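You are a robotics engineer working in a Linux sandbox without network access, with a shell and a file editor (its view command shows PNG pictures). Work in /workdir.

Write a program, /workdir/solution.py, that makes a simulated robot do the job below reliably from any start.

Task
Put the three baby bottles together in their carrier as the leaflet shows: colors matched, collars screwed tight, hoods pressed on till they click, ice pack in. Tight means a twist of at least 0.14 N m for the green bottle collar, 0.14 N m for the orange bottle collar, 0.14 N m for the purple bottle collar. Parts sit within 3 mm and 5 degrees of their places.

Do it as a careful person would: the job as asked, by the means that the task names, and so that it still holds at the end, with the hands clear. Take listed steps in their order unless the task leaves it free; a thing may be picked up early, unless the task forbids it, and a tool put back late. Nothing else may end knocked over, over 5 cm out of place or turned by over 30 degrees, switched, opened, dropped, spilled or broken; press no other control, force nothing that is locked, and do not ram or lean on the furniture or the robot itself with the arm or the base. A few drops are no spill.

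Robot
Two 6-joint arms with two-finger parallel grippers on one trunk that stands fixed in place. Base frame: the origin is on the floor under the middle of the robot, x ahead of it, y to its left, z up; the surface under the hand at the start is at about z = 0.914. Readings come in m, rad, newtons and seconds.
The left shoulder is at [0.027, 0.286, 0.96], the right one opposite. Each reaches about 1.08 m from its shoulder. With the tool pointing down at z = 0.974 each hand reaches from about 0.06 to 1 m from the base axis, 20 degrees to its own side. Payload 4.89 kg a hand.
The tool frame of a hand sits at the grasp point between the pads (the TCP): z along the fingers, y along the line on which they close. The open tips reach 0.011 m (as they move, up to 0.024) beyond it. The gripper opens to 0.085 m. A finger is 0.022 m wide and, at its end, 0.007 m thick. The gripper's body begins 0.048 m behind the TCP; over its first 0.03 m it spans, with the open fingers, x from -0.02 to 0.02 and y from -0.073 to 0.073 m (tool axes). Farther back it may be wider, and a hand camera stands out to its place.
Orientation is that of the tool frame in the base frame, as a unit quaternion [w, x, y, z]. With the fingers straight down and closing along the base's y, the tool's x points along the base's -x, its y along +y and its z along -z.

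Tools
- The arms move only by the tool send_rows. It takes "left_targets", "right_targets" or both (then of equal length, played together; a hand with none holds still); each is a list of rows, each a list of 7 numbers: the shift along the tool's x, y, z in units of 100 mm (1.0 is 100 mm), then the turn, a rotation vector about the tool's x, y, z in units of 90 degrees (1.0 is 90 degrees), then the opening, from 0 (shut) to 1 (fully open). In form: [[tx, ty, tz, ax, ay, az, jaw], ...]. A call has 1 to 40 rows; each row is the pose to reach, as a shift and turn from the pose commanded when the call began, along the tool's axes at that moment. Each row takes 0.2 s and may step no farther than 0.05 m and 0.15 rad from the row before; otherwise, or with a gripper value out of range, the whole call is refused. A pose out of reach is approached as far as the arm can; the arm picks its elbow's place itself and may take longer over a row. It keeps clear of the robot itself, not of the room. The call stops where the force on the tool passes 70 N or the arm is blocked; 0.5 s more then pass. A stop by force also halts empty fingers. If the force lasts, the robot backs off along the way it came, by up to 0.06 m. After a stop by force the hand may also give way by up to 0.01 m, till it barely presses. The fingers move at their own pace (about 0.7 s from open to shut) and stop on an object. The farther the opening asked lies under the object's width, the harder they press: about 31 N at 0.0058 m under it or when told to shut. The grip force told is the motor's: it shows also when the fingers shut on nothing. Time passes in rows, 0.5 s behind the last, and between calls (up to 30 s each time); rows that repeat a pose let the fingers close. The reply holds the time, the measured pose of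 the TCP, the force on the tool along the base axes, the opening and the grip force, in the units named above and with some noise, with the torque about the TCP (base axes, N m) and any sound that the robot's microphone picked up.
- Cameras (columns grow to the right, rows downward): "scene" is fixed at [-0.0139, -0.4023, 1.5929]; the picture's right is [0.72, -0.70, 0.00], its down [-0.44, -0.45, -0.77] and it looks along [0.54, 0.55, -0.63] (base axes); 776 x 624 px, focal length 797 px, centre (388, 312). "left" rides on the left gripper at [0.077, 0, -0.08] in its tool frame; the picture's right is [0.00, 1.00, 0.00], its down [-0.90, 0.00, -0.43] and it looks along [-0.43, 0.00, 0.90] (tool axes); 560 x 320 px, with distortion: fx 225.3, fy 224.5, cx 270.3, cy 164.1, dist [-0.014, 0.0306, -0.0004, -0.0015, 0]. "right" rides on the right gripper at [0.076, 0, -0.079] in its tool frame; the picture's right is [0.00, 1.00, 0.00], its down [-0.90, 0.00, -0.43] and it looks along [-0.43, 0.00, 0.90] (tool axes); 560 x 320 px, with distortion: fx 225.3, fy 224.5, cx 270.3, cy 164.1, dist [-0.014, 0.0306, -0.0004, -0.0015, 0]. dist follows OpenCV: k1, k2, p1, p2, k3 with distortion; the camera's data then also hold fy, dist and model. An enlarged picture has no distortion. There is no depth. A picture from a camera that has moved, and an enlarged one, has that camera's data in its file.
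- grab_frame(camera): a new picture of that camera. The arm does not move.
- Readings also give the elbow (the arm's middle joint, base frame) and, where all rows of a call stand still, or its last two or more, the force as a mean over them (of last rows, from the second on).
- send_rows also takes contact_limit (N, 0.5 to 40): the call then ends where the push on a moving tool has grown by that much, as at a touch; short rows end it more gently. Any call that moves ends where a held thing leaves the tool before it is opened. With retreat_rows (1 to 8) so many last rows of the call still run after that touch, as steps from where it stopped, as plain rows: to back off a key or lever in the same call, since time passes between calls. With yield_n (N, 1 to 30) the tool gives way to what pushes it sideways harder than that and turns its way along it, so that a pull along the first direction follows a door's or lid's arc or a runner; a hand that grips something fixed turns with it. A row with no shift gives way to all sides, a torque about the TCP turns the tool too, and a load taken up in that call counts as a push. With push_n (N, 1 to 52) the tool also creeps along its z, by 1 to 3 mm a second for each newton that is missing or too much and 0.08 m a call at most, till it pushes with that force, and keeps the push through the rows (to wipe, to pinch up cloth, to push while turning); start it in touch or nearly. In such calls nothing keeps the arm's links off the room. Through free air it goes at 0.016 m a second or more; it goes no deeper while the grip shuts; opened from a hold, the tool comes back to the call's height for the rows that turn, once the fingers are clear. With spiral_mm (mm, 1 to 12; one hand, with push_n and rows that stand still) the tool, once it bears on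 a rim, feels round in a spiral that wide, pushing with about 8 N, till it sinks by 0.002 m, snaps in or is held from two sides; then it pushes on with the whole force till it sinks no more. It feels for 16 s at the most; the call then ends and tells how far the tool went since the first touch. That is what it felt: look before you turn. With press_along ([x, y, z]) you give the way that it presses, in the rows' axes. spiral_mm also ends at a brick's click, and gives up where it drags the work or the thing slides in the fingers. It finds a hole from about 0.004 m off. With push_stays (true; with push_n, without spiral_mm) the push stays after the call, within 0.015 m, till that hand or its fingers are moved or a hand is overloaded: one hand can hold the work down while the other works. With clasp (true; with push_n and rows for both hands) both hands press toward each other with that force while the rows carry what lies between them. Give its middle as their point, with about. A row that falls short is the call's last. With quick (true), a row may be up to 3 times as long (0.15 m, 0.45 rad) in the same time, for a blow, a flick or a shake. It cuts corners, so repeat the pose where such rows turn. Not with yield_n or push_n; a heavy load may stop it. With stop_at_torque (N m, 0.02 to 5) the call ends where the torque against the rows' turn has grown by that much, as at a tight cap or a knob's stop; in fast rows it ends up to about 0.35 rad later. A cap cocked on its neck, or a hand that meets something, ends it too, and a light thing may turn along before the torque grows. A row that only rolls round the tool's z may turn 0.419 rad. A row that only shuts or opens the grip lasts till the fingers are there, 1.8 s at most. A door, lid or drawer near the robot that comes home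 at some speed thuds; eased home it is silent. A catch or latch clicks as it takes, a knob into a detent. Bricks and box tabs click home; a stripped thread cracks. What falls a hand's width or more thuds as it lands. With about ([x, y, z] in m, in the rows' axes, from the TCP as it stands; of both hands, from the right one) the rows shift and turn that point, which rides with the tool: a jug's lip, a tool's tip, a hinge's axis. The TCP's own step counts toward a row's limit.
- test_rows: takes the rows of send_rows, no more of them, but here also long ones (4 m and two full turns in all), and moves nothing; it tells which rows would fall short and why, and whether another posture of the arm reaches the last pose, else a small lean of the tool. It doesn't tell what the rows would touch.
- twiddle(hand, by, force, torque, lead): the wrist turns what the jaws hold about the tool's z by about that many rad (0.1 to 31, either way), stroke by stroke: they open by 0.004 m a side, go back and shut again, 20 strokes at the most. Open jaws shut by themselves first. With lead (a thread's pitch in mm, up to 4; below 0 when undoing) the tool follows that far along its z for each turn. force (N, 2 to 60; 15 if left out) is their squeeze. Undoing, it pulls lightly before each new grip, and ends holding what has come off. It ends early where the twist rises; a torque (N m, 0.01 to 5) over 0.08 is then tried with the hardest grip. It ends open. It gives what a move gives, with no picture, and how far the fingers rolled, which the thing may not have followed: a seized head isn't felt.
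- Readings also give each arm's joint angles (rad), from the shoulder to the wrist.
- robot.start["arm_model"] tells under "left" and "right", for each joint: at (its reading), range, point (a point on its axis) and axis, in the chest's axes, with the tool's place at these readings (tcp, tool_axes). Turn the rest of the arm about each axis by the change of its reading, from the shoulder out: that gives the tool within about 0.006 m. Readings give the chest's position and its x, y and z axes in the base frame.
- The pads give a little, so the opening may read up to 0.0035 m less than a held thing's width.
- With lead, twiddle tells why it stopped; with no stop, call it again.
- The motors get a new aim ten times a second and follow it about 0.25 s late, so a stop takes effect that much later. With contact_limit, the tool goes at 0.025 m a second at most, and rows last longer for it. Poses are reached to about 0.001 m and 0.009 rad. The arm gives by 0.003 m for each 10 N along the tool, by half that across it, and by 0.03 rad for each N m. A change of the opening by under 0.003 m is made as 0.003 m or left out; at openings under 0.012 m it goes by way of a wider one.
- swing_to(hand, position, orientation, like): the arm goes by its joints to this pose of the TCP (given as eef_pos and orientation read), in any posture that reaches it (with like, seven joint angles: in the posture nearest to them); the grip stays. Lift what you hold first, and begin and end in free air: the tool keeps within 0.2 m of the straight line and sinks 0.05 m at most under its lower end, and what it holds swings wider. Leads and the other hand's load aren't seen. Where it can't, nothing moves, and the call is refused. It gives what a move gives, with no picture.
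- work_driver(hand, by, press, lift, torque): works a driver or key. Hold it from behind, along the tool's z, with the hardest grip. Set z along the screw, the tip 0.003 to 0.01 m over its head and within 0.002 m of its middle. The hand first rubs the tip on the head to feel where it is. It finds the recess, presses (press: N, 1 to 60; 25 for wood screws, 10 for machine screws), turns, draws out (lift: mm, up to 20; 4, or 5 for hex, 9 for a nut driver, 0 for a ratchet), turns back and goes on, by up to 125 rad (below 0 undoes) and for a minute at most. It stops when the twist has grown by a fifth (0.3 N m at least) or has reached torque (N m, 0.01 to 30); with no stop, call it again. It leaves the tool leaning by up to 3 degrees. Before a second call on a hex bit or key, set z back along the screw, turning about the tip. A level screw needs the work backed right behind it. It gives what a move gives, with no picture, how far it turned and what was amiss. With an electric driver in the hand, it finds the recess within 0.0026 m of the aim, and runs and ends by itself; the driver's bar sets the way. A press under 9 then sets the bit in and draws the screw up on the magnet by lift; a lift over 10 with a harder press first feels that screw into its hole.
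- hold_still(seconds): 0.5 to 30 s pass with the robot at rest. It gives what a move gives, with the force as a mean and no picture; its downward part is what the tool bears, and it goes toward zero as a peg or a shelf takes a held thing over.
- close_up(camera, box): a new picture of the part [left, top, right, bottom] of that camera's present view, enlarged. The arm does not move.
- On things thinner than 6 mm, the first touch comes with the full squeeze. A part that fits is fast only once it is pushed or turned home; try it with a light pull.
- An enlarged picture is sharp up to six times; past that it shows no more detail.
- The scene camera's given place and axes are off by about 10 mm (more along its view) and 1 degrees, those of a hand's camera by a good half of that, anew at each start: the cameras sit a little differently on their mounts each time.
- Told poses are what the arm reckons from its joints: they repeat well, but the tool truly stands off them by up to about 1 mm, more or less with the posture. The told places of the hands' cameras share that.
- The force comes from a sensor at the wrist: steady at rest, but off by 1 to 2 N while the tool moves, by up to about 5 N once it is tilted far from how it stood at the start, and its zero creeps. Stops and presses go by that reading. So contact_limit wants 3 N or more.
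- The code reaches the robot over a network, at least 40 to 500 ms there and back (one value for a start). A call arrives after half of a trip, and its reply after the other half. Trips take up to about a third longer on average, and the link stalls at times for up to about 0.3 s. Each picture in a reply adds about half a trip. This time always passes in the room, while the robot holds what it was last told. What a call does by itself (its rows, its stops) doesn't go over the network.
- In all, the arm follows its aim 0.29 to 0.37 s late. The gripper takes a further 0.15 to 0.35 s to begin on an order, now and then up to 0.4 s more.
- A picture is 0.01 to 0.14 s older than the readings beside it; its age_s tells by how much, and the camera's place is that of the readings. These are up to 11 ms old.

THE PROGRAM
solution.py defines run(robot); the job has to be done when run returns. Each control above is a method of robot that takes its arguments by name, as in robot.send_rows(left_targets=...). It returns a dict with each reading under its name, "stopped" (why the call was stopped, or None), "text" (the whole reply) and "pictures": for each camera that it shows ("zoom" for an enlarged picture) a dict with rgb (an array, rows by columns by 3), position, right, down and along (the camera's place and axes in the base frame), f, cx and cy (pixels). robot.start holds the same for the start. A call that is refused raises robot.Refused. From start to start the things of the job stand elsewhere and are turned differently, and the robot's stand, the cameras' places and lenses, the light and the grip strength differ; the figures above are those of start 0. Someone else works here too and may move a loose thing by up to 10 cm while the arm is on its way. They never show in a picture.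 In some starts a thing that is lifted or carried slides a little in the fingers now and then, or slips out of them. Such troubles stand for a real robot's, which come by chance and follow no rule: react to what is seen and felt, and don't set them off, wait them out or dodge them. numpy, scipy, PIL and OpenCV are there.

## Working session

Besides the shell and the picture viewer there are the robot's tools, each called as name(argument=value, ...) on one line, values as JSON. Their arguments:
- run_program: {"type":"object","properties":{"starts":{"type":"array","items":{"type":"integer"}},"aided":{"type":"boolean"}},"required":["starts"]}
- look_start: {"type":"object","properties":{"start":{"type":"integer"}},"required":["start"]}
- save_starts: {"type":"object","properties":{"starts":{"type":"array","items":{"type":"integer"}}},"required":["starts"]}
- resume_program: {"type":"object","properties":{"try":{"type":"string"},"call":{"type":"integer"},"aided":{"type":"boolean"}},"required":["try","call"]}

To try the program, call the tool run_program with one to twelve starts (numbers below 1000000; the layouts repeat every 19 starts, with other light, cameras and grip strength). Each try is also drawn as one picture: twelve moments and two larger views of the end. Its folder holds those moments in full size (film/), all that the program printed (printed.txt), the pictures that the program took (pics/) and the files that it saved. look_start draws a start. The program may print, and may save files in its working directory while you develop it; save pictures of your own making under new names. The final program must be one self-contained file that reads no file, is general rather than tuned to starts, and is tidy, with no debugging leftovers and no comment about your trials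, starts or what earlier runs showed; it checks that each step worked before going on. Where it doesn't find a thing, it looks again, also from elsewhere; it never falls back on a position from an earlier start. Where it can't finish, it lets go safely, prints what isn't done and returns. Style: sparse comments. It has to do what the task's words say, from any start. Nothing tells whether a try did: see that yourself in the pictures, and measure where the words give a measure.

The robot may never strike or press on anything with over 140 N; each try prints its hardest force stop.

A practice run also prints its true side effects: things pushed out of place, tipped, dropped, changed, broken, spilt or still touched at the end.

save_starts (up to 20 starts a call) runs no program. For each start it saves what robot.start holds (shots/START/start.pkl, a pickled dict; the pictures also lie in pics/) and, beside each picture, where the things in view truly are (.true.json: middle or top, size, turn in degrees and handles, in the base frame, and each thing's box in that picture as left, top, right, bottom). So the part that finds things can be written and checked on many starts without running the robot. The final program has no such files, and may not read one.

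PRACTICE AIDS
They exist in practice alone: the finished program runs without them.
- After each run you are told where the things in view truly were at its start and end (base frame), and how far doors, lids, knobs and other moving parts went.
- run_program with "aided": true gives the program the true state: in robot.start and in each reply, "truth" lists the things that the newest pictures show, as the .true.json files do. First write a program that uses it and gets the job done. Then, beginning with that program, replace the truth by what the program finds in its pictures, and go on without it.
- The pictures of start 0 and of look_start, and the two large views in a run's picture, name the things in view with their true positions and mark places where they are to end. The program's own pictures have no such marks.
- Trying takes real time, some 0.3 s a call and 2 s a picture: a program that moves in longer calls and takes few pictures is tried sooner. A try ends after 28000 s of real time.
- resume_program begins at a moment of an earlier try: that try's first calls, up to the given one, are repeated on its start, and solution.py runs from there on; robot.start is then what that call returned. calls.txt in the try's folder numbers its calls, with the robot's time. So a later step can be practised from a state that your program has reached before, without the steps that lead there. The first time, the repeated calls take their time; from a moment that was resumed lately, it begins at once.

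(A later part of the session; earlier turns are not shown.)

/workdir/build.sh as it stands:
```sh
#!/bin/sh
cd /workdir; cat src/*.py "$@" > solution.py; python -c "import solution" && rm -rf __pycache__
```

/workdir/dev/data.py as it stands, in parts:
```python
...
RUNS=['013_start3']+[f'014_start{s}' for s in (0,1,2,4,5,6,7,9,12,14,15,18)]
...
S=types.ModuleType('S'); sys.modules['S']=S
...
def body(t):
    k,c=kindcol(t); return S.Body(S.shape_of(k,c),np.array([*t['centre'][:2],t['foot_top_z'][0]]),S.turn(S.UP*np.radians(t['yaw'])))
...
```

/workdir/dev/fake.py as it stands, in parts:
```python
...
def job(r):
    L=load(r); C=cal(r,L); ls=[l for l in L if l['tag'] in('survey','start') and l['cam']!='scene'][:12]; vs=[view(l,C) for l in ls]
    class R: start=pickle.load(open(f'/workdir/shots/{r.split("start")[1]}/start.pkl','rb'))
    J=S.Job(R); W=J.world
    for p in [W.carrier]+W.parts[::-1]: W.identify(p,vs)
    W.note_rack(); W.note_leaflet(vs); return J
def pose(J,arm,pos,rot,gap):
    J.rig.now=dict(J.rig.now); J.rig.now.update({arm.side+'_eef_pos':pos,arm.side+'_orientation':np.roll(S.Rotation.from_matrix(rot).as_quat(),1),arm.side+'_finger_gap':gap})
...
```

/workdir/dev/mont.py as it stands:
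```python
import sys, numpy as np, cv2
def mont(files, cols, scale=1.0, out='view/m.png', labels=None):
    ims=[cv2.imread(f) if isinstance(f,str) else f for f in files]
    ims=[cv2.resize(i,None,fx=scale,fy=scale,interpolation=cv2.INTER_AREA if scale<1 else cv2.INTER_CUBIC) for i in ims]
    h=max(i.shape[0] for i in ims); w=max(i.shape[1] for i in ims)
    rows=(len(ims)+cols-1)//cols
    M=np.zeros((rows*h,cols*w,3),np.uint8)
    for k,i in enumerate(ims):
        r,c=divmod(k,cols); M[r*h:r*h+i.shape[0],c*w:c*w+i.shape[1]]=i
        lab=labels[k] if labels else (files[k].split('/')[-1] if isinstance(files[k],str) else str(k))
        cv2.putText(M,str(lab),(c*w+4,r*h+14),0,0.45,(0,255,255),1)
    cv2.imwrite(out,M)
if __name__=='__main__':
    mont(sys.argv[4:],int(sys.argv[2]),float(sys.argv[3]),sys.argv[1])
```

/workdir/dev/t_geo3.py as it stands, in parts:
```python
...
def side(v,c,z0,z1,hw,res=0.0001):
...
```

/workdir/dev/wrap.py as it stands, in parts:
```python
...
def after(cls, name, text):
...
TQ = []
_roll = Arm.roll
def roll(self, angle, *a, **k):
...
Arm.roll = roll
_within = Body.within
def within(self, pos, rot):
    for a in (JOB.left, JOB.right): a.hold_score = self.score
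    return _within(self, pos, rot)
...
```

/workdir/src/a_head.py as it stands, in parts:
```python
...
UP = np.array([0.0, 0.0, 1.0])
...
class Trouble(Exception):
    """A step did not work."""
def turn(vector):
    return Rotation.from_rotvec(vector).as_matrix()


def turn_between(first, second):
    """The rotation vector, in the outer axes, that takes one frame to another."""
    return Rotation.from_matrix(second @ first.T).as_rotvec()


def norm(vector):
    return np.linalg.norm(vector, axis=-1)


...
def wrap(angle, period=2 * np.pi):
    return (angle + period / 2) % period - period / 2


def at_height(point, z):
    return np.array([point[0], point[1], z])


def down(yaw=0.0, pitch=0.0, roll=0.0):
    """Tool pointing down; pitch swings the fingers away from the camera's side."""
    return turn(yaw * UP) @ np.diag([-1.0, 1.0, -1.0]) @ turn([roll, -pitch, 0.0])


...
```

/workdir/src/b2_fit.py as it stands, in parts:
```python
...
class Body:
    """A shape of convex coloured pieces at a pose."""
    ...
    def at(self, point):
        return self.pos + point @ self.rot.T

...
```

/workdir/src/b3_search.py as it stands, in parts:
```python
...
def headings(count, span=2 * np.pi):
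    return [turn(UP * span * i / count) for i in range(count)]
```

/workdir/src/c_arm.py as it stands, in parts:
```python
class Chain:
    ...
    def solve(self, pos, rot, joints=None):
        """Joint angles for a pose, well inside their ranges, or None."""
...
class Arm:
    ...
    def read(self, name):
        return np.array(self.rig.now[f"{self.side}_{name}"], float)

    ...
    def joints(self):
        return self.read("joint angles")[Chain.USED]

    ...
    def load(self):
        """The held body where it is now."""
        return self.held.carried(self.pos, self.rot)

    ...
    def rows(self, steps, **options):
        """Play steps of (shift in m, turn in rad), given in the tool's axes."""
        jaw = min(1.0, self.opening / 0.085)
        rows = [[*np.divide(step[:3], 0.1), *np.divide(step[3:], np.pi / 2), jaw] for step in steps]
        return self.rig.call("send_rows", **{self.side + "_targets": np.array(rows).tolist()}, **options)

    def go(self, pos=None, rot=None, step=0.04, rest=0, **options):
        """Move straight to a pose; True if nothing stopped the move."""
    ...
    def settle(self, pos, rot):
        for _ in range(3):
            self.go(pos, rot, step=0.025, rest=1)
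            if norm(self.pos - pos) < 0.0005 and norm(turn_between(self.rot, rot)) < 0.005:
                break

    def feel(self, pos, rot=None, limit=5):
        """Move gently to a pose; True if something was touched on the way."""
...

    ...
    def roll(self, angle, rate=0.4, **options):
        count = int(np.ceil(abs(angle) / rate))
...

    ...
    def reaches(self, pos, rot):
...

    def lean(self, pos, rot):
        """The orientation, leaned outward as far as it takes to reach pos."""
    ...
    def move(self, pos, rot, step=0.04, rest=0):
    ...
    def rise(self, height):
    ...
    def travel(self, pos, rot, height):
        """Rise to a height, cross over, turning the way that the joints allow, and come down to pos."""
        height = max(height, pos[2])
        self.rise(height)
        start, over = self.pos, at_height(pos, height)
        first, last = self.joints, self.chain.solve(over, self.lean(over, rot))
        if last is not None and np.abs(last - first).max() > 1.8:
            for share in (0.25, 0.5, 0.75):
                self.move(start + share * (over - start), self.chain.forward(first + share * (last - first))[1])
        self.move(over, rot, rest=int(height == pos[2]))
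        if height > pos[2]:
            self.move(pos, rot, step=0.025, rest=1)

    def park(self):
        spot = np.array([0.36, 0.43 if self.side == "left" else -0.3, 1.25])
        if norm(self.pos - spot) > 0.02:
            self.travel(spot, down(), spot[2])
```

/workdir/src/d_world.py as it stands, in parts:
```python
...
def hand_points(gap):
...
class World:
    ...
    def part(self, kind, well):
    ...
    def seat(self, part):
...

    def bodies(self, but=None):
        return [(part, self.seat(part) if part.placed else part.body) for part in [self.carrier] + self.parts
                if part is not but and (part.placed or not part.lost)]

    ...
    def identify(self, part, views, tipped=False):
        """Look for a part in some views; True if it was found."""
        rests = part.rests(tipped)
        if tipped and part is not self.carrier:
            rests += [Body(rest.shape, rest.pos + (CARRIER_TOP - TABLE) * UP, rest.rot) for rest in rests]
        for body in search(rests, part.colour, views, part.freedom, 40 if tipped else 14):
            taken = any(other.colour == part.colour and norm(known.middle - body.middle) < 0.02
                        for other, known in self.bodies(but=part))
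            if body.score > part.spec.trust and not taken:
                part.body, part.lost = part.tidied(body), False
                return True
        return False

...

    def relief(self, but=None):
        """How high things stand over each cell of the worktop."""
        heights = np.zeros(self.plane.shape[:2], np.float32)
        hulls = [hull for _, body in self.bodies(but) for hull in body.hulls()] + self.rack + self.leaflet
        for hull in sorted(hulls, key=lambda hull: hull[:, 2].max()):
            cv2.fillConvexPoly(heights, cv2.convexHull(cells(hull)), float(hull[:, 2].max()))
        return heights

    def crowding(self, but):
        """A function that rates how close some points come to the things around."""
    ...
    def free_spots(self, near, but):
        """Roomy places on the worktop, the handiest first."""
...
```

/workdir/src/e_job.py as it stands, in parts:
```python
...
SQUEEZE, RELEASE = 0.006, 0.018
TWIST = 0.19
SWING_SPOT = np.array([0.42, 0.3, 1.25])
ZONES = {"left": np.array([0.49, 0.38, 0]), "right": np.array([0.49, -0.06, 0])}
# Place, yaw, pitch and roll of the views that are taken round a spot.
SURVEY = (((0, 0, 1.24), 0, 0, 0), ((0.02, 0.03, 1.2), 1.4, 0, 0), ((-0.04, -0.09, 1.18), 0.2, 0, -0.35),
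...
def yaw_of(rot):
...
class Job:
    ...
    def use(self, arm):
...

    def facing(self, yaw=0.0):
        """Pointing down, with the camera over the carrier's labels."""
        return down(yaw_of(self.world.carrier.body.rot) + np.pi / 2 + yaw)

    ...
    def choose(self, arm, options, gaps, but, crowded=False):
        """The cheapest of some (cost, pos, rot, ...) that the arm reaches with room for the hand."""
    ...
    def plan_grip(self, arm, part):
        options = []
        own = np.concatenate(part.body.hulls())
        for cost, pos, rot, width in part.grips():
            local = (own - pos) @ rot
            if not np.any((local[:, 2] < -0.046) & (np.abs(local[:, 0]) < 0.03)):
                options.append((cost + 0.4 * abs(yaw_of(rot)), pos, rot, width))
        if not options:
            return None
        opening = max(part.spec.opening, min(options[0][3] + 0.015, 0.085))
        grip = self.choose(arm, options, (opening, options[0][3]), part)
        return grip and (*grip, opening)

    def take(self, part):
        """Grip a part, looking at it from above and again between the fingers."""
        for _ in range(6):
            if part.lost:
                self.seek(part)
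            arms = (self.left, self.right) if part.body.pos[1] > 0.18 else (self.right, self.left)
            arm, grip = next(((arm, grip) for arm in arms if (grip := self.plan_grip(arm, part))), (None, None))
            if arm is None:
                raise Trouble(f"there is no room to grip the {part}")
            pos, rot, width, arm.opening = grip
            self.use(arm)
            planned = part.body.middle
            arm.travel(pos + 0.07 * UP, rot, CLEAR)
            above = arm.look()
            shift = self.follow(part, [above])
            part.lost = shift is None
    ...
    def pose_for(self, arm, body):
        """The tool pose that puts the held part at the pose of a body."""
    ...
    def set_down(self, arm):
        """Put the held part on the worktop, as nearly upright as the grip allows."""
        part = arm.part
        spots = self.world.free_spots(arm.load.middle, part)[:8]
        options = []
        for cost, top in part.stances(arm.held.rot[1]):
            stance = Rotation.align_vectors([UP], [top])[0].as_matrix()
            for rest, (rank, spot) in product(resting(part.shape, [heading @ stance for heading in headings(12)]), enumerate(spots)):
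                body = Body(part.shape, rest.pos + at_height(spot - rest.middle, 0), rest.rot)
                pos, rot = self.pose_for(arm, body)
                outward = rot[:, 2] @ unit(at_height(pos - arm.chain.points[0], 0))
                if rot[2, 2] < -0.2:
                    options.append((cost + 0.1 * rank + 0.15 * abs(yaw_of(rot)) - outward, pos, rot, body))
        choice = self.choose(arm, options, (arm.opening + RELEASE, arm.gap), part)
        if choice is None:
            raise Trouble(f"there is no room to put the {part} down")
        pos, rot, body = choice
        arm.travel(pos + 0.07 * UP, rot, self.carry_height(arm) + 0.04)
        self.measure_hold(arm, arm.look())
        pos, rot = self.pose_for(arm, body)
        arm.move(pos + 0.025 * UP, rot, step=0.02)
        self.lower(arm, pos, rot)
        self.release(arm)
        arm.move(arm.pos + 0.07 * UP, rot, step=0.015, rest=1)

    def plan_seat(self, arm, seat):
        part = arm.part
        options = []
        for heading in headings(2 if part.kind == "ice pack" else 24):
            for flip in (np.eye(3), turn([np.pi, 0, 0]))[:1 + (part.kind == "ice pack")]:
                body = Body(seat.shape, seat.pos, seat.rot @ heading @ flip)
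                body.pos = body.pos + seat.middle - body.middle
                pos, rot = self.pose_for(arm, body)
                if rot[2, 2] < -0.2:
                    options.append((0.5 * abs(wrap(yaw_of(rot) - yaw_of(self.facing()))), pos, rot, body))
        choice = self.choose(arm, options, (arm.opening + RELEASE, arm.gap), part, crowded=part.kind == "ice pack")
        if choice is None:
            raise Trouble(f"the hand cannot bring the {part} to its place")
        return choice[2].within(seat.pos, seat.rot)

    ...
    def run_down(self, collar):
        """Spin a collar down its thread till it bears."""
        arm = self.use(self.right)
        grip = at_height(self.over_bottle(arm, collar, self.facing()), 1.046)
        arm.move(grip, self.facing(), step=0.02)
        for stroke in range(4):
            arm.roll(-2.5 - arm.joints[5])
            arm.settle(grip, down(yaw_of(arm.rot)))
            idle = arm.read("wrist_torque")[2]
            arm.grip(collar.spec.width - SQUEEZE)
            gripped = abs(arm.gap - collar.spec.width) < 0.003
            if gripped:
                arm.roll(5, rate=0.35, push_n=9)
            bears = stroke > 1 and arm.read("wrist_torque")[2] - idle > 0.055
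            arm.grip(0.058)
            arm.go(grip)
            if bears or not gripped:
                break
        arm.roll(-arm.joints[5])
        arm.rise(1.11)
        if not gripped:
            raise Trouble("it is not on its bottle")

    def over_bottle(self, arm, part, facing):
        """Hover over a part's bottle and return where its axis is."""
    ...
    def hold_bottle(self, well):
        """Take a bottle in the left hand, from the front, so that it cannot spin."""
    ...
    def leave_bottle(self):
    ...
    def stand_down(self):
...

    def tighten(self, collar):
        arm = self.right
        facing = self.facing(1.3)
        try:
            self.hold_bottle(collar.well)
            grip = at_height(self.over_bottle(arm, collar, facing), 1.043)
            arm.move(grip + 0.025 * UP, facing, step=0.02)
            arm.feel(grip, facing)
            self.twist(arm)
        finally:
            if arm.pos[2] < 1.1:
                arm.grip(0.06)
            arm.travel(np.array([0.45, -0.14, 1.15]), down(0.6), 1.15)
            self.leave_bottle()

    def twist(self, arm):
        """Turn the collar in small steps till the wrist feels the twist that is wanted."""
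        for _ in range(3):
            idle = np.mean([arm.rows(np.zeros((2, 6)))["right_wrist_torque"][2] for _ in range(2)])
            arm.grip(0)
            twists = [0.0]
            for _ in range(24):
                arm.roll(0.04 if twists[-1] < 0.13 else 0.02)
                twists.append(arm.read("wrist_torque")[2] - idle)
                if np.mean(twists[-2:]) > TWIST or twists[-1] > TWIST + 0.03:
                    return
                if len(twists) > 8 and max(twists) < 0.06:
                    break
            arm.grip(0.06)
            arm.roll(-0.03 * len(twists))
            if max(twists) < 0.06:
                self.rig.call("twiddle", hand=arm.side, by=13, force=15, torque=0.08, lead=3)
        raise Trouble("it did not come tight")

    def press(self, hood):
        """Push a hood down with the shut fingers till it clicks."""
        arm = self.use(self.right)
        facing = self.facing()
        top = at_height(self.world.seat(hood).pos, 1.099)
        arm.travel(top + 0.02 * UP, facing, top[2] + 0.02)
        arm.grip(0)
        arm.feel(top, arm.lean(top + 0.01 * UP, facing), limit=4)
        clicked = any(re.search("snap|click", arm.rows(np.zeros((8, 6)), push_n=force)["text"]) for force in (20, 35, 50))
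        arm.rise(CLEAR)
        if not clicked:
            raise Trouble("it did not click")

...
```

```bash
cd /workdir/dev; cat > t_dbg.py <<'E'
from fake import *
r=RUNS[0]; J=job(r); W=J.world
for p in W.parts:
    arm=J.left if p.body.pos[1]>.18 else J.right; g=J.plan_grip(arm,p)
    pos,rot,w,o=g; pose(J,arm,pos,rot,w); arm.opening=w-.006; arm.part=p; arm.held=p.body.within(pos,rot); p.lost=True; seat=W.seat(p)
    if p.kind=='hood':
        cr=W.crowding(p); pts=np.concatenate([S.hand_points(g) for g in (arm.opening+S.RELEASE,arm.gap)])
        for h in S.headings(12):
            b=S.Body(seat.shape,seat.pos,seat.rot@h); ps,ro=J.pose_for(arm,b)
            print(p,np.degrees(S.yaw_of(ro)).round(),ps*1e3,cr(ps+pts@ro.T),arm.reaches(ps,ro),arm.reaches(ps+.012*S.UP,ro),arm.chain.solve(ps,ro))
        break
    p.placed=True; arm.held=None
E
python t_dbg.py
```

```text
green hood -112.0 [ 519.27  273.01 1061.69] 20.0 True True [0.82 0.92 0.43 1.35 1.57 2.78]
green hood -82.0 [ 519.27  273.01 1061.69] 20.0 True True [0.82 0.92 0.43 1.35 1.57 2.26]
green hood -52.0 [ 519.27  273.01 1061.69] 20.0 True True [0.82 0.92 0.43 1.35 1.57 1.74]
green hood -22.0 [ 519.27  273.01 1061.69] 20.0 True True [0.82 0.92 0.43 1.35 1.57 1.21]
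green hood 8.0 [ 519.27  273.01 1061.69] 20.0 True True [0.82 0.92 0.43 1.35 1.57 0.69]
green hood 38.0 [ 519.27  273.01 1061.69] 20.0 True True [0.82 0.92 0.43 1.35 1.57 0.16]
green hood 68.0 [ 519.27  273.01 1061.69] 20.0 True True [ 0.82  0.92  0.43  1.35  1.57 -0.36]
green hood 98.0 [ 519.27  273.01 1061.69] 20.0 True True [ 0.82  0.92  0.43  1.35  1.57 -0.88]
green hood 128.0 [ 519.27  273.01 1061.69] 20.0 True True [ 0.82  0.92  0.43  1.35  1.57 -1.41]
green hood 158.0 [ 519.27  273.01 1061.69] 20.0 True True [ 0.82  0.92  0.43  1.35  1.57 -1.93]
green hood -172.0 [ 519.27  273.01 1061.69] 20.0 True True [ 0.82  0.92  0.43  1.35  1.57 -2.45]
green hood -142.0 [ 519.27  273.01 1061.69] 20.0 True True [ 0.82  0.92  0.43  1.35  1.57 -2.98]
```

```bash
cd /workdir; python - <<'E'
import re
p='src/d_world.py'; s=open(p).read()
s=s.replace('''    def bodies(self, but=None):
        return [(part, self.seat(part) if part.placed else part.body) for part in [self.carrier] + self.parts
                if part is not but and (part.placed or not part.lost)]''','''    def stack(self, well):
        return [part for part in self.parts if part.well == well]

    def bodies(self, but=()):
        return [(part, self.seat(part) if part.placed else part.body) for part in [self.carrier] + self.parts
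                if part not in but and (part.placed or not part.lost)]''')
s=s.replace("self.bodies(but=part))","self.bodies(but=[part]))").replace("def relief(self, but=None)","def relief(self, but=())")
open(p,'w').write(s)
p='src/e_job.py'; s=open(p).read()
s=s.replace("(opening, options[0][3]), part)","(opening, options[0][3]), [part])")
s=s.replace("free_spots(arm.load.middle, part)","free_spots(arm.load.middle, [part])")
s=s.replace("(arm.opening + RELEASE, arm.gap), part)","(arm.opening + RELEASE, arm.gap), [part])")
s=s.replace('''        choice = self.choose(arm, options, (arm.opening + RELEASE, arm.gap), part, crowded=part.kind == "ice pack")''','''        own = [other for other in self.world.stack(part.well) if other.placed or other is part]
        choice = self.choose(arm, options, (arm.opening + RELEASE, arm.gap), own, crowded=part.kind == "ice pack")''')
open(p,'w').write(s)
E
cd dev; python fake.py 13
```

```text
013_start3 0 bl-0/0 bl-0/-45 bl-0/-45 vl-0/0 vl-0/0 vl-0/0 nr-0/0 nr-0/0 nr-30/-0 cr-0/0 cr-0/0 cr30/0 hr-0/0 hr-0/0 hr-0/0 il59/-90
014_start0 0 bl-0/0 bl-0/-45 bl-0/45 vl-0/0 vl-0/0 vl-0/0 nr-0/0 nr-0/0 nr-0/0 cr-0/0 cr-0/0 cr-0/0 hr-0/0 hr-0/-45 hr-0/0 il88/-90
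014_start1 0 bl-0/0 bl-0/-45 bl-0/-45 vl-0/0 vl-0/0 vl-0/0 nr-0/0 nr-0/0 nr-0/0 cr-0/0 cr-0/0 cr-0/0 hr-0/0 hr-0/0 hr-0/0 il87/-90
014_start2 0 bl-0/0 bl-30/-45 bl-0/45 vl-0/0 vl-0/0 vl-0/0 nr-15/-0 nr-0/0 nr-0/0 cr-0/0 cr-0/0 cr-0/0 hr-0/0 hr-0/0 hr-0/0 il-98/90
014_start4 0 bl-0/0 bl-30/45 bl-0/-45 vl-0/0 vl-0/0 vl-0/0 nr60/-0 nr-0/0 nr-0/0 cr-0/0 cr-0/0 cr-0/0 hr-0/0 hr-0/-45 hr-0/0 il-87/90
014_start5 0 bl-0/-0 bl-0/-45 bl-0/45 vl-0/-0 vl-0/-0 vl-0/-0 nr-0/-0 nr-0/-0 nr-0/-0 cr-0/-0 cr-30/-0 cr30/-0 hr-0/-0 hr-0/-0 hr-0/-0 il-74/90
014_start6 0 bl-0/0 bl-0/-45 bl-0/-60 vl-0/0 vl-0/0 vl-0/0 nr30/0 nr-0/0 nr-0/0 cr-0/0 cr30/0 cr-0/0 hr-0/0 hr-0/-45 hr-0/0 il87/-90
014_start7 0 bl-0/-0 bl-0/45 bl-0/60 vl-0/-0 vl-0/-0 vl-0/-0 nr15/0 nr-0/-0 nr30/-0 cr-0/-0 cr-30/-0 cr-0/-0 hr-0/-0 hr-0/-0 hr-0/-45 il-69/90
014_start9 0 bl-0/0 bl-0/-45 bl-0/-45 vl-0/0 vl-0/0 vl-0/0 nr-0/0 nr-0/0 nr-0/0 cr-0/0 cr-0/0 cr-45/0 hr-0/0 hr-0/0 hr-0/-45 il-90/90Traceback (most recent call last):
  File "/workdir/dev/fake.py", line 19, in <module>
    way=J.plan_seat(arm,seat); p2,r2=J.pose_for(arm,way.carried(seat.pos,seat.rot)); p.placed=True
  File "src", line 1101, in plan_seat
S.Trouble: the hand cannot bring the green nipple to its place
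```

```bash
cd /workdir/dev; sed -i "s/r=RUNS\[0\]/r=RUNS[9]/; s/p.kind=='hood'/p.kind=='nipple'/; s/W.crowding(p)/W.crowding(W.stack(p.well))/" t_dbg.py; python t_dbg.py | head -4; python - <<'E'
from fake import *
import pickle
for s in range(19):
    st=pickle.load(open(f'/workdir/shots/{s}/start.pkl','rb'))
    import json
    t=[x for x in json.load(open(glob.glob(f'/workdir/shots/{s}/pics/*scene.true.json')[0])) if 'carrier' in x['name']] if 0 else None
    print(s, json.load(open(glob.glob(f'/workdir/shots/{s}/pics/*scene.true.json')[0])).__class__, st['chest position']); 
    if s>1: break
E
```

```text
green nipple -80.0 [ 536.62  274.81 1060.13] 0.0 True False [0.81 0.99 0.3  1.29 1.57 2.21]
green nipple -50.0 [ 536.62  274.81 1060.13] 0.0 True False [0.81 0.99 0.3  1.29 1.57 1.68]
green nipple -20.0 [ 536.62  274.81 1060.13] 0.0 True False [0.81 0.99 0.3  1.29 1.57 1.16]
green nipple 10.0 [ 536.62  274.81 1060.13] 0.0 True False [0.81 0.99 0.3  1.29 1.57 0.64]
0 <class 'dict'> [-0.0, 0.0001, 0.9599]
1 <class 'dict'> [0.0, 0.0, 0.96]
2 <class 'dict'> [-0.0001, -0.0, 0.96]
```

```bash
cd /workdir; python - <<'E'
import re
p='src/e_job.py'; s=open(p).read()
def rep(a,b,n=1):
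    global s
    assert s.count(a)>=1,a
    s=s.replace(a,b)
rep('''    def facing(self, yaw=0.0):''','''    def arms_for(self, part, point):
        """Both arms; first one that reaches straight over the part's place, else the one on the point's side."""
        over = at_height(self.world.seat(part).pos, 1.11)
        arms = (self.left, self.right) if point[1] > 0.18 else (self.right, self.left)
        return sorted(arms, key=lambda arm: not arm.reaches(over, self.facing()))

    def facing(self, yaw=0.0):''')
rep('''            arms = (self.left, self.right) if part.body.pos[1] > 0.18 else (self.right, self.left)
            arm, grip = next(((arm, grip) for arm in arms if (grip := self.plan_grip(arm, part))), (None, None))
''','''            plans = ((arm, self.plan_grip(arm, part)) for arm in self.arms_for(part, part.body.pos))
            arm, grip = next((plan for plan in plans if plan[1]), (None, None))
''')
rep("free_spots(arm.load.middle, [part])","free_spots((arm.load.middle + self.world.seat(part).middle) / 2, [part])")
rep('''        arm = self.use(self.right)
        grip = at_height(self.over_bottle(arm, collar, self.facing()), 1.046)''','''        arm = self.use(self.arms_for(collar, collar.body.pos)[0])
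        grip = at_height(self.over_bottle(arm, collar, self.facing()), 1.046)''')
rep("arm.roll(-2.5 - arm.joints[5])","arm.roll(arm.sign * arm.joints[5] - 2.5)")
rep("arm.roll(-arm.joints[5])","arm.roll(arm.sign * arm.joints[5])")
rep('''        arm = self.use(self.right)
        facing = self.facing()
        top''','''        arm = self.use(self.arms_for(hood, hood.body.pos)[0])
        facing = self.facing()
        top''')
rep("arm.feel(top, arm.lean(top + 0.01 * UP, facing), limit=4)","arm.feel(top, facing, limit=4)")
open(p,'w').write(s)
p='dev/fake.py'; s=open(p).read()
rep("arm=J.left if p.body.pos[1]>.18 else J.right; g=J.plan_grip(arm,p)","arm,g=next(((a,g) for a in J.arms_for(p,p.body.pos) if (g:=J.plan_grip(a,p))),(None,None))")
open(p,'w').write(s)
E
cd dev; python fake.py 13; python - <<'E'
from data import *
import json
for s in range(19):
    T=json.load(open(glob.glob(f'/workdir/shots/{s}/pics/*scene.true.json')[0]))
    if s==0: print(T.keys())
    T=[v for v in T.values() if isinstance(v,list)][0]
    c=[t for t in T if 'carrier' in t['name']][0]
    b=body(c); g=b.at(np.array([-.078,-.016,0])); print(s,(g[:2]*1e3).round(),round(np.hypot(g[0]-.06,g[1]+.42),3),end=' | ')
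E
```

```text
013_start3 0 bl-0/0 bl-0/-45 bl-0/-45 vl-0/0 vl-0/0 vl-0/0 nl-0/0 nr-0/0 nr-30/-0 cl-0/0 cr-0/0 cr30/0 hl-0/0 hr-0/0 hr-0/0 il59/-90
014_start0 0 bl-0/0 bl-0/-45 bl-0/45 vl-0/0 vl-0/0 vl-0/0 nr-0/0 nr-0/0 nr-0/0 cr-0/0 cr-0/0 cr-0/0 hr-0/0 hr-0/-45 hr-0/0 il88/-90
014_start1 0 bl-0/0 bl-0/-45 bl-0/-45 vl-0/0 vl-0/0 vl-0/0 nr-0/0 nr-0/0 nr-0/0 cr-0/0 cr-0/0 cr-0/0 hr-0/0 hr-0/0 hr-0/0 il87/-90
014_start2 0 bl-0/0 bl-30/-45 bl-0/45 vl-0/0 vl-0/0 vl-0/0 nr-15/-0 nr-0/0 nr-0/0 cr-0/0 cr-0/0 cr-0/0 hr-0/0 hr-0/0 hr-0/0 il-98/90
014_start4 0 bl-0/0 bl-30/45 bl-0/-45 vl-0/0 vl-0/0 vl-0/0 nr60/-0 nr-0/0 nr-0/0 cr-0/0 cr-0/0 cr-0/0 hr-0/0 hr-0/-45 hr-0/0 il-87/90
014_start5 0 bl-0/-0 bl-0/-45 bl-0/45 vl-0/-0 vl-0/-0 vl-0/-0 nr-0/-0 nr-0/-0 nr-0/-0 cr-0/-0 cr-30/-0 cr30/-0 hr-0/-0 hr-0/-0 hr-0/-0 il-74/90
014_start6 0 bl-0/0 bl-0/-45 bl-0/-60 vl-0/0 vl-0/0 vl-0/0 nl30/0 nr-0/0 nr-0/0 cl-0/0 cr30/0 cr-0/0 hl-0/0 hr-0/-45 hr-0/0 il87/-90
014_start7 0 bl-0/-0 bl-0/45 bl-0/60 vl-0/-0 vl-0/-0 vl-0/-0 nl15/0 nr-0/-0 nr30/-0 cl-0/-0 cr-30/-0 cr-0/-0 hl-0/-0 hr-0/-0 hr-0/-45 il-69/90
014_start9 0 bl-0/0 bl-0/-45 bl-0/-45 vl-0/0 vl-0/0 vl-0/0 nl-0/0 nr-0/0 nr-0/0 cl-0/0 cr-0/0 cr-45/0 hl-0/0 hr-0/0 hr-0/-45 il-90/90
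014_start12 0 bl-60/0 bl-0/-60 bl-0/-45 vl-0/0 vl-0/0 vl-0/0 nl-0/0 nr-0/0 nr-0/0 cl-0/0 cr-0/0 cr-0/0 hl-0/0 hr-0/0 hr-0/-45 il-78/90
014_start14 0 bl-0/0 bl-0/-45 bl-0/-45 vl-0/0 vl-0/0 vl-0/0 nr-0/0 nr-0/0 nr-0/0 cr-15/-0 cr-0/0 cr-15/-0 hr-0/0 hr-0/-45 hr-0/-45 il-87/90
014_start15 0 bl-0/-0 bl-15/45 bl-0/-45 vl-0/-0 vl-0/-0 vl-0/-0 nr-0/-0 nr-0/-0 nr-0/-0 cr-0/-0 cr-0/-0 cr-45/-0 hr-0/-0 hr-0/-0 hr-0/-0 il-87/90
014_start18 0 bl-0/-0 bl-0/-45 bl30/-45 vl-0/-0 vl-0/-0 vl-0/-0 nr-0/-0 nr30/-0 nr-0/-0 cr-0/-0 cr-0/-0 cr-0/-0 hr-0/-0 hr15/0 hr-0/-0 il-75/90
dict_keys(['time_s', 'things'])
0 [476. 252.] 0.791 | 1 [488. 272.] 0.814 | 2 [472. 246.] 0.783 | 3 [520. 272.] 0.831 | 4 [498. 256.] 0.806 | 5 [491. 252.] 0.798 | 6 [550. 249.] 0.829 | 7 [562. 242.] 0.831 | 8 [468. 228.] 0.766 | 9 [549. 259.] 0.836 | 10 [517. 247.] 0.808 | 11 [477. 281.] 0.816 | 12 [538. 276.] 0.844 | 13 [565. 251.] 0.84 | 14 [500. 271.] 0.819 | 15 [509. 239.] 0.797 | 16 [543. 267.] 0.84 | 17 [440. 248.] 0.769 | 18 [459. 267.] 0.794 | 
```

```bash
cd /workdir; python - <<'E'
p='src/e_job.py'; s=open(p).read()
def rep(a,b,n=1):
    global s
    assert s.count(a)>=1,a
    s=s.replace(a,b)
a=s.index("    def tighten(self, collar):"); b=s.index("    def press(self, hood):")
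s=s[:a]+'''    def tighten(self, collar):
        for again in range(3):
            try:
                if again:
                    self.stand_down()
                    self.over_bottle(self.use(self.right), collar, self.facing())
                self.right.travel(*WAITING, 1.15)
                self.hold_bottle(collar.well)
                self.twist(self.right, collar)
                return
            except Trouble as trouble:
                print(f"{collar}: {trouble}")
            finally:
                self.right.grip(0.06)
                self.right.travel(*WAITING, 1.15)
                self.leave_bottle()
        raise Trouble("it did not come tight")

    def twist(self, arm, collar):
        """Turn a collar in small steps till the wrist feels the twist that is wanted."""
        axis = at_height(self.over_bottle(arm, collar, self.facing(1.3)), 1.031)
        ways = (self.facing(1.3) @ turn([0, -pitch, 0]) for pitch in np.arange(0, 0.31, 0.05))
        rot = next((way for way in ways if arm.reaches(axis - 0.012 * way[:, 2], way)), None)
        if rot is None:
            raise Trouble("it is out of reach")
        pos = axis - 0.012 * rot[:, 2]
        arm.move(pos + 0.025 * UP, rot, step=0.02)
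        if arm.feel(pos, rot) and arm.pos[2] > pos[2] + 0.004:
            raise Trouble("the hand did not get round it")
        for _ in range(18):
            idle = np.mean([arm.rows(np.zeros((2, 6)))["right_wrist_torque"][2] for _ in range(2)])
            arm.grip(0)
            if abs(arm.gap - collar.spec.width) > 0.004:
                raise Trouble("it was not caught")
            twists = [0.0]
            while wrap(yaw_of(rot) - yaw_of(arm.rot)) < 0.8 and len(twists) < 30:
                arm.go(rot=turn(-np.interp(twists[-1], (0.04, 0.08, 0.15), (0.1, 0.04, 0.02)) * UP) @ arm.rot)
                twists.append(arm.read("wrist_torque")[2] - idle)
                if np.mean(twists[-2:]) > TWIST or twists[-1] > TWIST + 0.03:
                    return
            arm.grip(0.06)
            arm.settle(pos, rot)
        raise Trouble("it keeps turning")

'''+s[b:]
rep("SWING_SPOT = np.array([0.42, 0.3, 1.25])\n","SWING_SPOT = np.array([0.42, 0.3, 1.25])\nWAITING = np.array([0.45, -0.14, 1.15]), down(0.6)\n")
open(p,'w').write(s)
p='src/c_arm.py'; s=open(p).read()
rep('''        height = max(height, pos[2])
        self.rise(height)
''','''        if norm(self.pos - pos) < 0.002 and norm(turn_between(self.rot, rot)) < 0.02:
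            return
        height = max(height, pos[2])
        self.rise(height)
''')
rep('''        if norm(self.pos - spot) > 0.02:
            self.travel(spot, down(), spot[2])''','''        self.travel(spot, down(), spot[2])''')
open(p,'w').write(s)
p='dev/wrap.py'; s=open(p).read()
a=s.index("_roll = Arm.roll"); b=s.index("_within = ")
s=s[:a]+'''after(Arm, 'roll', lambda s, r, a, *b, **k: 'push_n' in k and f"stroke {s.pos[2]} {s.read('wrist_torque')[2]}")
after(Arm, 'go', lambda s, r, *a, **k: 'rot' in k and not a and TQ.append(float(s.read('wrist_torque')[2])))
'''+s[b:]
open(p,'w').write(s)
E
./build.sh dev/wrap.py; python -c "import solution"
```

```text
(no output)
```

run_program(starts=[21,31], aided=true)

```text
start 21: the program ran to its end; ended at 1252 s after 847 calls; force stops 0; side effects: none; picture: runs/016_start21/film.png
truly, at the start (base frame, m): bottle carrier middle [0.503, 0.172, 0.932], turned -79.0 degrees; green travel bottle middle [0.532, 0.395, 0.969], turned -77.0 degrees; vent tube middle [0.499, 0.536, 0.977], turned -111.0 degrees; bottle nipple middle [0.338, 0.124, 0.934], turned -128.0 degrees; orange travel bottle middle [0.668, 0.353, 0.969], turned -74.0 degrees; vent tube middle [0.55, 0.516, 0.977], turned -111.0 degrees; bottle nipple middle [0.541, -0.003, 0.934], turned -119.0 degrees; purple travel bottle middle [0.412, 0.354, 0.969], turned -84.0 degrees; vent tube middle [0.602, 0.496, 0.977], turned -111.0 degrees; bottle nipple middle [0.622, -0.035, 0.934], turned -102.0 degrees; ice pack middle [0.416, 0.557, 0.951], turned -99.0 degrees; green bottle collar middle [0.605, -0.113, 0.924], turned -94.0 degrees; green bottle hood middle [0.508, -0.203, 0.937], turned -72.0 degrees; orange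 bottle collar middle [0.457, -0.087, 0.924], turned -99.0 degrees; orange bottle hood middle [0.598, -0.212, 0.937], turned -83.0 degrees; purple bottle collar middle [0.529, -0.088, 0.924], turned -104.0 degrees
truly, at the end (base frame, m): bottle carrier middle [0.503, 0.172, 0.932], turned -79.0 degrees; green travel bottle middle [0.471, 0.246, 0.975], turned -133.0 degrees; vent tube middle [0.58, 0.332, 0.926], turned 58.0 degrees; orange travel bottle middle [0.485, 0.168, 0.975], turned -130.0 degrees; vent tube middle [0.47, 0.246, 0.994], turned -169.0 degrees; purple travel bottle middle [0.502, 0.093, 0.975], turned -122.0 degrees; vent tube middle [0.484, 0.168, 0.994], turned 108.0 degrees; bottle nipple middle [0.622, -0.035, 0.934], turned -102.0 degrees; ice pack middle [0.546, 0.182, 0.957], turned -79.0 degrees; green bottle collar middle [0.471, 0.246, 1.03], turned -151.0 degrees; green bottle hood middle [0.471, 0.246, 1.058], turned -62.0 degrees; orange bottle collar middle [0.485, 0.168, 1.03], turned 125.0 degrees; orange bottle hood middle [0.485, 0.168, 1.058], turned -70.0 degrees; purple bottle collar middle [0.529, -0.088, 0.924], turned -104.0 degrees; purple bottle hood middle [0.36, -0.064, 0.937], turned -112.0 degrees; vent drying stand middle [0.55, 0.516, 0.963], turned -111.0 degrees
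purple vent: the purple vent did not go into its place
purple vent: the purple vent could not be gripped
purple vent: the purple vent could not be gripped
purple vent: the purple vent could not be gripped
purple vent: the purple vent could not be gripped
purple vent: the purple vent could not be gripped
purple vent: the purple vent could not be gripped
solution.py:1400: RuntimeWarning: invalid value encountered in arccos
  after(Job, 'take', lambda s, a, p: f"{p} {a.side} gap {a.gap} {a.read('grasp_force')} yaw {yaw_of(a.rot):.2f} lean {np.degrees(np.arccos(-a.rot[2, 2])):.0f}")
Not done: purple vent (it could not be put in its place)
Not done: purple nipple (an earlier step failed)
Not done: purple collar (an earlier step failed)
Not done: purple hood (an earlier step failed)
real 1408 cpu 21 sim 1252.4 calls 847

start 31: the program ran to its end; ended at 1151 s after 704 calls; force stops 0; side effects: none; picture: runs/016_start31/film.png
truly, at the start (base frame, m): bottle carrier middle [0.567, 0.202, 0.932], turned -80.0 degrees; green travel bottle middle [0.537, 0.398, 0.969], turned -90.0 degrees; vent tube middle [0.509, 0.486, 0.977], turned -92.0 degrees; bottle nipple middle [0.406, -0.005, 0.934], turned -54.0 degrees; orange travel bottle middle [0.698, 0.385, 0.969], turned -102.0 degrees; vent tube middle [0.564, 0.484, 0.977], turned -92.0 degrees; bottle nipple middle [0.542, -0.001, 0.934], turned -88.0 degrees; purple travel bottle middle [0.43, 0.313, 0.969], turned -105.0 degrees; vent tube middle [0.619, 0.482, 0.977], turned -92.0 degrees; bottle nipple middle [0.597, 0.008, 0.934], turned -85.0 degrees; ice pack middle [0.405, 0.544, 0.951], turned -78.0 degrees; green bottle collar middle [0.627, -0.118, 0.924], turned -102.0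 degrees; green bottle hood middle [0.538, -0.179, 0.937], turned -113.0 degrees; orange bottle collar middle [0.34, -0.054, 0.924], turned -100.0 degrees; orange bottle hood middle [0.65, -0.206, 0.937], turned -83.0 degrees; purple bottle collar middle [0.556, -0.081, 0.924], turned -87.0 degrees
truly, at the end (base frame, m): bottle carrier middle [0.567, 0.202, 0.932], turned -80.0 degrees; green travel bottle middle [0.536, 0.277, 0.975], turned -177.0 degrees; vent tube middle [0.563, 0.122, 0.994], turned 125.0 degrees; orange travel bottle middle [0.551, 0.2, 0.975], turned 161.0 degrees; vent tube middle [0.551, 0.2, 0.994], turned 123.0 degrees; purple travel bottle middle [0.564, 0.122, 0.975], turned 168.0 degrees; vent tube middle [0.535, 0.276, 0.994], turned 118.0 degrees; ice pack middle [0.613, 0.21, 0.957], turned 100.0 degrees; green bottle collar middle [0.536, 0.277, 1.03], turned 106.0 degrees; green bottle hood middle [0.536, 0.277, 1.058], turned -102.0 degrees; orange bottle collar middle [0.551, 0.2, 1.03], turned 127.0 degrees; orange bottle hood middle [0.551, 0.2, 1.058], turned -72.0 degrees; purple bottle collar middle [0.564, 0.122, 1.03], turned 142.0 degrees; purple bottle hood middle [0.564, 0.122, 1.058], turned -101.0 degrees; vent drying stand middle [0.564, 0.484, 0.963], turned -92.0 degrees
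solution.py:1400: RuntimeWarning: invalid value encountered in arccos
  after(Job, 'take', lambda s, a, p: f"{p} {a.side} gap {a.gap} {a.read('grasp_force')} yaw {yaw_of(a.rot):.2f} lean {np.degrees(np.arccos(-a.rot[2, 2])):.0f}")
purple nipple: the purple nipple did not go into its place
real 1527 cpu 20 sim 1151.0 calls 704
```

```bash
cd /workdir; cut -c1-190 runs/016_start21/trace.txt | head -120
```

```text
  44.4 #33 survey c0.67 b0.44 b0.60 b0.60 v0.90 v0.91 v0.91 n0.69 n0.79 n0.84 c0.82 c0.76 c0.81 h0.90 h0.92 h0.91 i0.82
  53.3 #36 follow green bottle shift 0.7 0.63 err [ 1.5 -0.8  0.3] true tilt 0
  59.7 #41 follow green bottle shift 0.3 0.65 err [ 1.6 -0.6  0.3] true tilt 0
  62.1 #42 take green bottle left gap 0.0503 24.5 yaw -0.00 lean 0
  64.9 #45 measure_hold [-0.1 -0.7 21.2] pitch -0.1 0.74 err [ 2.1 -1.  -0.3] true tilt 0
  67.0 #47 measure_hold [-0.1 -0.8 21.2] pitch -0.1 0.63 err [ 1.6 -0.4  0.4] true tilt 0
  68.8 #49 measure_hold [-0.2 -0.9 21.2] pitch -0.1 0.59 err [ 1.6 -0.4 -0.1] true tilt 0
  73.0 #51 lower short -0.0 yaw -0.00 F [-0.4 -0.4  1.2]
  77.2 #55 confirm green bottle err [2.6 0.2 0.3] true tilt 0
  82.4 #59 follow orange bottle shift 0.5 0.61 err [ 1.  -0.1  0.3] true tilt 0
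  88.9 #64 follow orange bottle shift 0.3 0.56 err [ 1.  -0.4  0.3] true tilt 0
  91.3 #65 take orange bottle left gap 0.0503 24.1 yaw -0.52 lean 0
  94.1 #68 measure_hold [ 0.3 -0.3 20.9] pitch 0.3 0.69 err [ 1.2 -0.6 -0.1] true tilt 0
  99.7 #73 measure_hold [ 1.4 -0.9 20.9] pitch 0.3 0.63 err [ 1.  -0.4  0.7] true tilt 0
 101.4 #75 measure_hold [ 1.3 -0.9 20.9] pitch 0.3 0.63 err [ 1.1 -0.2  0.4] true tilt 0
 107.7 #79 lower short 0.0 yaw 0.79 F [-0.6 -0.4  1.4]
 112.9 #83 confirm orange bottle err [1.8 0.2 0.3] true tilt 0
 117.9 #87 follow purple bottle shift 0.5 0.66 err [ 1.7 -0.1  0.3] true tilt 0
 124.3 #92 follow purple bottle shift 0.2 0.70 err [1.8 0.  0.3] true tilt 0
 126.9 #93 take purple bottle left gap 0.0515 25.1 yaw 0.01 lean 0
 129.6 #96 measure_hold [ 0.1 -0.6 21.1] pitch 0.2 0.76 err [ 1.2 -0.6  0. ] true tilt 0
 132.3 #98 measure_hold [-0.6 -0.6 21. ] pitch 0.2 0.67 err [ 1.2 -0.7  0.1] true tilt 0
 134.0 #100 measure_hold [-0.4 -0.2 21. ] pitch 0.2 0.66 err [ 0.9 -1.2  0.1] true tilt 0
 140.4 #104 lower short -0.0 yaw -0.78 F [0.2 0.3 0.5]
 145.6 #108 confirm purple bottle err [ 2.2 -0.9  0.3] true tilt 0
 151.2 #112 follow green vent shift 0.4 0.87 err [ 2.  -0.4  0.6] true tilt 0
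 157.7 #117 follow green vent shift 0.0 0.89 err [ 1.9 -0.4  0.6] true tilt 0
 160.3 #118 take green vent left gap 0.0152 23.0 yaw 0.01 lean 0
 163.0 #121 measure_hold [-0.3 -0.4 62.8] pitch 0.0 0.50 err [ 1.8 -0.3  0.4] true tilt 0
 165.7 #123 measure_hold [ 0.2 -0.5 62.8] pitch 0.0 0.87 err [2.  0.2 0.5] true tilt 0
 167.0 #125 measure_hold [-0.  -0.6 62.8] pitch 0.0 0.88 err [ 2.4 -0.5  0.5] true tilt 0
 176.1 #129 lower short -0.2 yaw 0.01 F [0.3 0.2 1. ]
 179.9 #133 confirm green vent err [2.5 0.5 0.6] true tilt 0
 184.9 #137 follow orange vent shift 0.2 0.87 err [ 1.1 -0.   0.6] true tilt 0
 191.2 #142 follow orange vent shift 0.3 0.89 err [ 1.4 -0.1  0.6] true tilt 0
 193.6 #143 take orange vent left gap 0.0152 24.9 yaw -0.01 lean 0
 196.4 #146 measure_hold [-7.5 -0.6 69.9] pitch 6.3 0.73 err [ 9.9 -0.8 -5.8] true tilt 0
 200.2 #149 measure_hold [-7.3 -0.7 69.9] pitch 6.3 0.72 err [ 8.4  0.9 -7.3] true tilt 7
 201.5 #151 measure_hold [-7.1 -0.7 69.9] pitch 6.3 0.80 err [ 9.   1.5 -6.8] true tilt 6
 206.7 #155 lower short 76.8 yaw -0.01 F [-0.3 -0.3  0.8]
 224.0 #156    ! send_rows rows<insert<install None ['the left tool went since the first touch: [-0.001, 0.0019, -0.0037]']
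 225.1 #157 lower short 72.8 yaw -0.01 F [-0.2  0.1  2.5]
 228.1 #161 measure_hold [ 5.6 -1.6 70.8] pitch -10.7 0.59 err [ 2.7 -0.2 -9. ] true tilt 17
 229.9 #163 measure_hold [ 7.4 -1.  63. ] pitch -10.6 0.65 err [ 2.2  0.4 -0.5] true tilt 1
 239.0 #167 lower short -0.5 yaw -0.01 F [-0.2  0.3  0.7]
 243.4 #171 confirm orange vent err [ 0.4 -0.9  0.6] true tilt 0
 248.8 #175 follow purple vent shift 0.3 0.87 err [ 1.5 -0.9  0.6] true tilt 0
 255.4 #180 follow purple vent shift 0.1 0.89 err [ 1.6 -0.8  0.6] true tilt 0
 257.8 #181 take purple vent left gap 0.0152 23.9 yaw 0.00 lean 0
 260.5 #184 measure_hold [-8.7 -0.9 69.2] pitch 7.6 0.67 err [10.2  0.  -6.1] true tilt 0
 265.0 #187 measure_hold [-8.7 -1.3 69.2] pitch 7.6 0.80 err [ 9.4  1.2 -7.9] true tilt 7
 266.3 #189 measure_hold [-8.5 -0.8 69.2] pitch 7.6 0.84 err [ 9.8  1.3 -7.3] true tilt 7
 271.4 #193 lower short 76.7 yaw -0.00 F [-0.7 -0.4  0.2]
 292.5 #194    ! send_rows rows<insert<install stopped in row 3 (left hand): it sank and bears again, or is held from two sides; the commanded pose is now the measured one ['the left tool we
 293.5 #195 lower short 6.0 yaw -0.00 F [ 0.2  0.4 -0.7]
 297.2 #199 measure_hold [ 4.6 -1.1 67.3] pitch -8.3 0.64 err [ 3.3 -0.5 -4.9] true tilt 16
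 299.0 #201 measure_hold [ 4.  -1.1 67.4] pitch -8.3 0.80 err [ 5.2  0.8 -4.3] true tilt 0
 308.4 #205 lower short -4.1 yaw 0.01 F [-0.1  0.   1.5]
 312.0 #209 measure_hold [ 3.7 -1.1 67.5] pitch -8.3 0.82 err [ 4.8 -0.4 -4.9] true tilt 1
 313.4 #211 measure_hold [ 3.8 -0.8 67.5] pitch -8.3 0.79 err [ 4.4  0.4 -4. ] true tilt 1
 322.9 #215 lower short -4.2 yaw -0.00 F [ 0.5 -0.1  1.1]
 326.6 #219 measure_hold [ 3.9 -0.8 67.4] pitch -8.3 0.82 err [ 4.7  0.8 -4.3] true tilt 0
 328.0 #221 measure_hold [ 3.7 -0.7 67.5] pitch -8.3 0.79 err [ 5.2  0.8 -5.1] true tilt 1
 337.3 #225 lower short -4.0 yaw -0.00 F [ 0.6 -0.4  1.3]
 349.4 #231 measure_hold [ 7.   0.2 67. ] pitch -8.3 0.81 err [ 3.5 -2.3 -2. ] true tilt 80
 352.7 #233    ! send_rows rows<go<feel stopped in row 6 (left hand): the arm was blocked (forearm on something outside); the commanded pose is now the measured one ['the left forearm leant 
 352.7 #233 lower short 10.1 yaw 2.43 F [-0.8  0.1  1.5]
 354.2 #234    ! send_rows rows<grip<release None ['the left forearm leant on something, up to 6 N']
 356.1 #235 set_down [ 522.6  362.7 1019.1] lean 73
 381.3 #253 identify purple vent True [584.4 330.6 925.6] tilt 81 score 0.64 err [ 4.4 -1.4 -0.4] true tilt 81
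 386.3 #256 follow purple vent shift 0.8 0.83 err [ 3.9 -1.8 -0.4] true tilt 81
 392.6 #261 follow purple vent shift 19.3 0.42 err [ 9.1  6.7 -0.4] true tilt 81
 398.2 #265 follow purple vent shift 18.2 0.79 err [ 4.3 -0.8 -0.4] true tilt 81
 403.2 #269 follow purple vent shift 1.1 0.85 err [ 3.9 -1.7 -0.4] true tilt 81
 409.4 #274 follow purple vent shift 12.4 0.40 err [11.   1.  -0.4] true tilt 81
 414.9 #278 follow purple vent shift 12.2 0.81 err [ 3.9 -1.4 -0.4] true tilt 81
 419.7 #282 follow purple vent shift 0.2 0.85 err [ 3.9 -1.6 -0.4] true tilt 81
 426.1 #287 follow purple vent shift 5.4 0.49 err [ 7.7 -1.8 -0.4] true tilt 81
 431.3 #291 follow purple vent shift 5.5 0.84 err [ 3.9 -1.6 -0.4] true tilt 81
 437.8 #296 follow purple vent shift 7.9 0.48 err [ 8.8 -0.1 -0.4] true tilt 81
 437.8 #296    TROUBLE in take the purple vent could not be gripped
 443.0 #300 follow purple vent shift 7.9 0.84 err [ 3.9 -1.8 -0.4] true tilt 81
 449.5 #305 follow purple vent shift 20.7 0.43 err [13.2  5.  -0.4] true tilt 81
 454.9 #309 follow purple vent shift 19.3 0.78 err [ 4.4 -0.7 -0.4] true tilt 81
 460.0 #313 follow purple vent shift 1.6 0.84 err [ 4.1 -1.9 -0.4] true tilt 81
 465.4 #317 follow purple vent shift None 0.84 err [ 4.1 -1.9 -0.4] true tilt 81
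 486.3 #332 identify purple vent True [583.8 331.1 925.6] tilt 81 score 0.65 err [ 3.8 -0.9 -0.4] true tilt 81
 491.4 #335 follow purple vent shift 0.9 0.84 err [ 3.9 -1.7 -0.4] true tilt 81
 497.8 #340 follow purple vent shift 6.4 0.47 err [ 5.8 -5.4 -0.4] true tilt 81
 503.0 #344 follow purple vent shift 6.5 0.85 err [ 3.7 -1.8 -0.4] true tilt 81
 507.1 #347 follow purple vent shift 18.7 0.43 err [  1.9 -12.   -0.4] true tilt 81
 512.5 #351 follow purple vent shift 18.2 0.82 err [ 3.4 -2.3 -0.4] true tilt 81
 512.5 #351    TROUBLE in take the purple vent could not be gripped
 517.4 #355 follow purple vent shift 1.0 0.83 err [ 4.2 -1.6 -0.4] true tilt 81
 523.8 #360 follow purple vent shift 9.9 0.46 err [ 3.3 -6.9 -0.4] true tilt 81
 529.2 #364 follow purple vent shift 9.2 0.82 err [ 3.9 -2.2 -0.4] true tilt 81
 535.4 #369 follow purple vent shift 5.1 0.41 err [ 7.3 -5.4 -0.4] true tilt 81
 540.8 #373 follow purple vent shift 5.2 0.84 err [ 4.  -1.7 -0.4] true tilt 81
 547.1 #378 follow purple vent shift 18.4 0.42 err [  1.1 -10.7  -0.4] true tilt 81
 552.7 #382 follow purple vent shift 17.2 0.76 err [ 3.  -2.4 -0.4] true tilt 81
 557.7 #386 follow purple vent shift 1.2 0.80 err [ 3.9 -1.8 -0.4] true tilt 81
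 564.1 #391 follow purple vent shift 13.3 0.39 err [ 9.8  1.9 -0.4] true tilt 81
 569.6 #395 follow purple vent shift 12.9 0.82 err [ 4.  -1.1 -0.4] true tilt 81
 569.6 #395    TROUBLE in take the purple vent could not be gripped
 574.4 #399 follow purple vent shift 0.7 0.85 err [ 4.  -1.7 -0.4] true tilt 81
 580.6 #404 follow purple vent shift 19.8 0.40 err [12.4  4.4 -0.4] true tilt 81
 586.2 #408 follow purple vent shift 18.8 0.77 err [ 4.5 -0.6 -0.4] true tilt 81
 591.3 #412 follow purple vent shift 1.2 0.86 err [ 4.  -1.7 -0.4] true tilt 81
 596.5 #416 follow purple vent shift 14.5 0.40 err [ 3.9 -9.8 -0.4] true tilt 81
 601.9 #420 follow purple vent shift 13.8 0.84 err [ 3.5 -2.3 -0.4] true tilt 81
 606.7 #424 follow purple vent shift 1.0 0.85 err [ 4.3 -1.8 -0.4] true tilt 81
 612.0 #428 follow purple vent shift 5.3 0.44 err [ 7.  -5.  -0.4] true tilt 81
 617.4 #432 follow purple vent shift 6.0 0.84 err [ 3.6 -1.7 -0.4] true tilt 81
 622.8 #436 follow purple vent shift 11.1 0.44 err [ 3.7 -7.8 -0.4] true tilt 81
 622.8 #436    TROUBLE in take the purple vent could not be gripped
 628.0 #440 follow purple vent shift 10.4 0.83 err [ 3.7 -2.3 -0.4] true tilt 81
 634.3 #445 follow purple vent shift 20.3 0.47 err [  1.2 -13.5  -0.4] true tilt 81
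 639.5 #449 follow purple vent shift 20.3 0.77 err [ 3.3 -2.3 -0.4] true tilt 81
 644.5 #453 follow purple vent shift 1.1 0.83 err [ 4.  -1.7 -0.4] true tilt 81
 651.0 #458 follow purple vent shift 11.4 0.39 err [ 9.2  1.3 -0.4] true tilt 81
```

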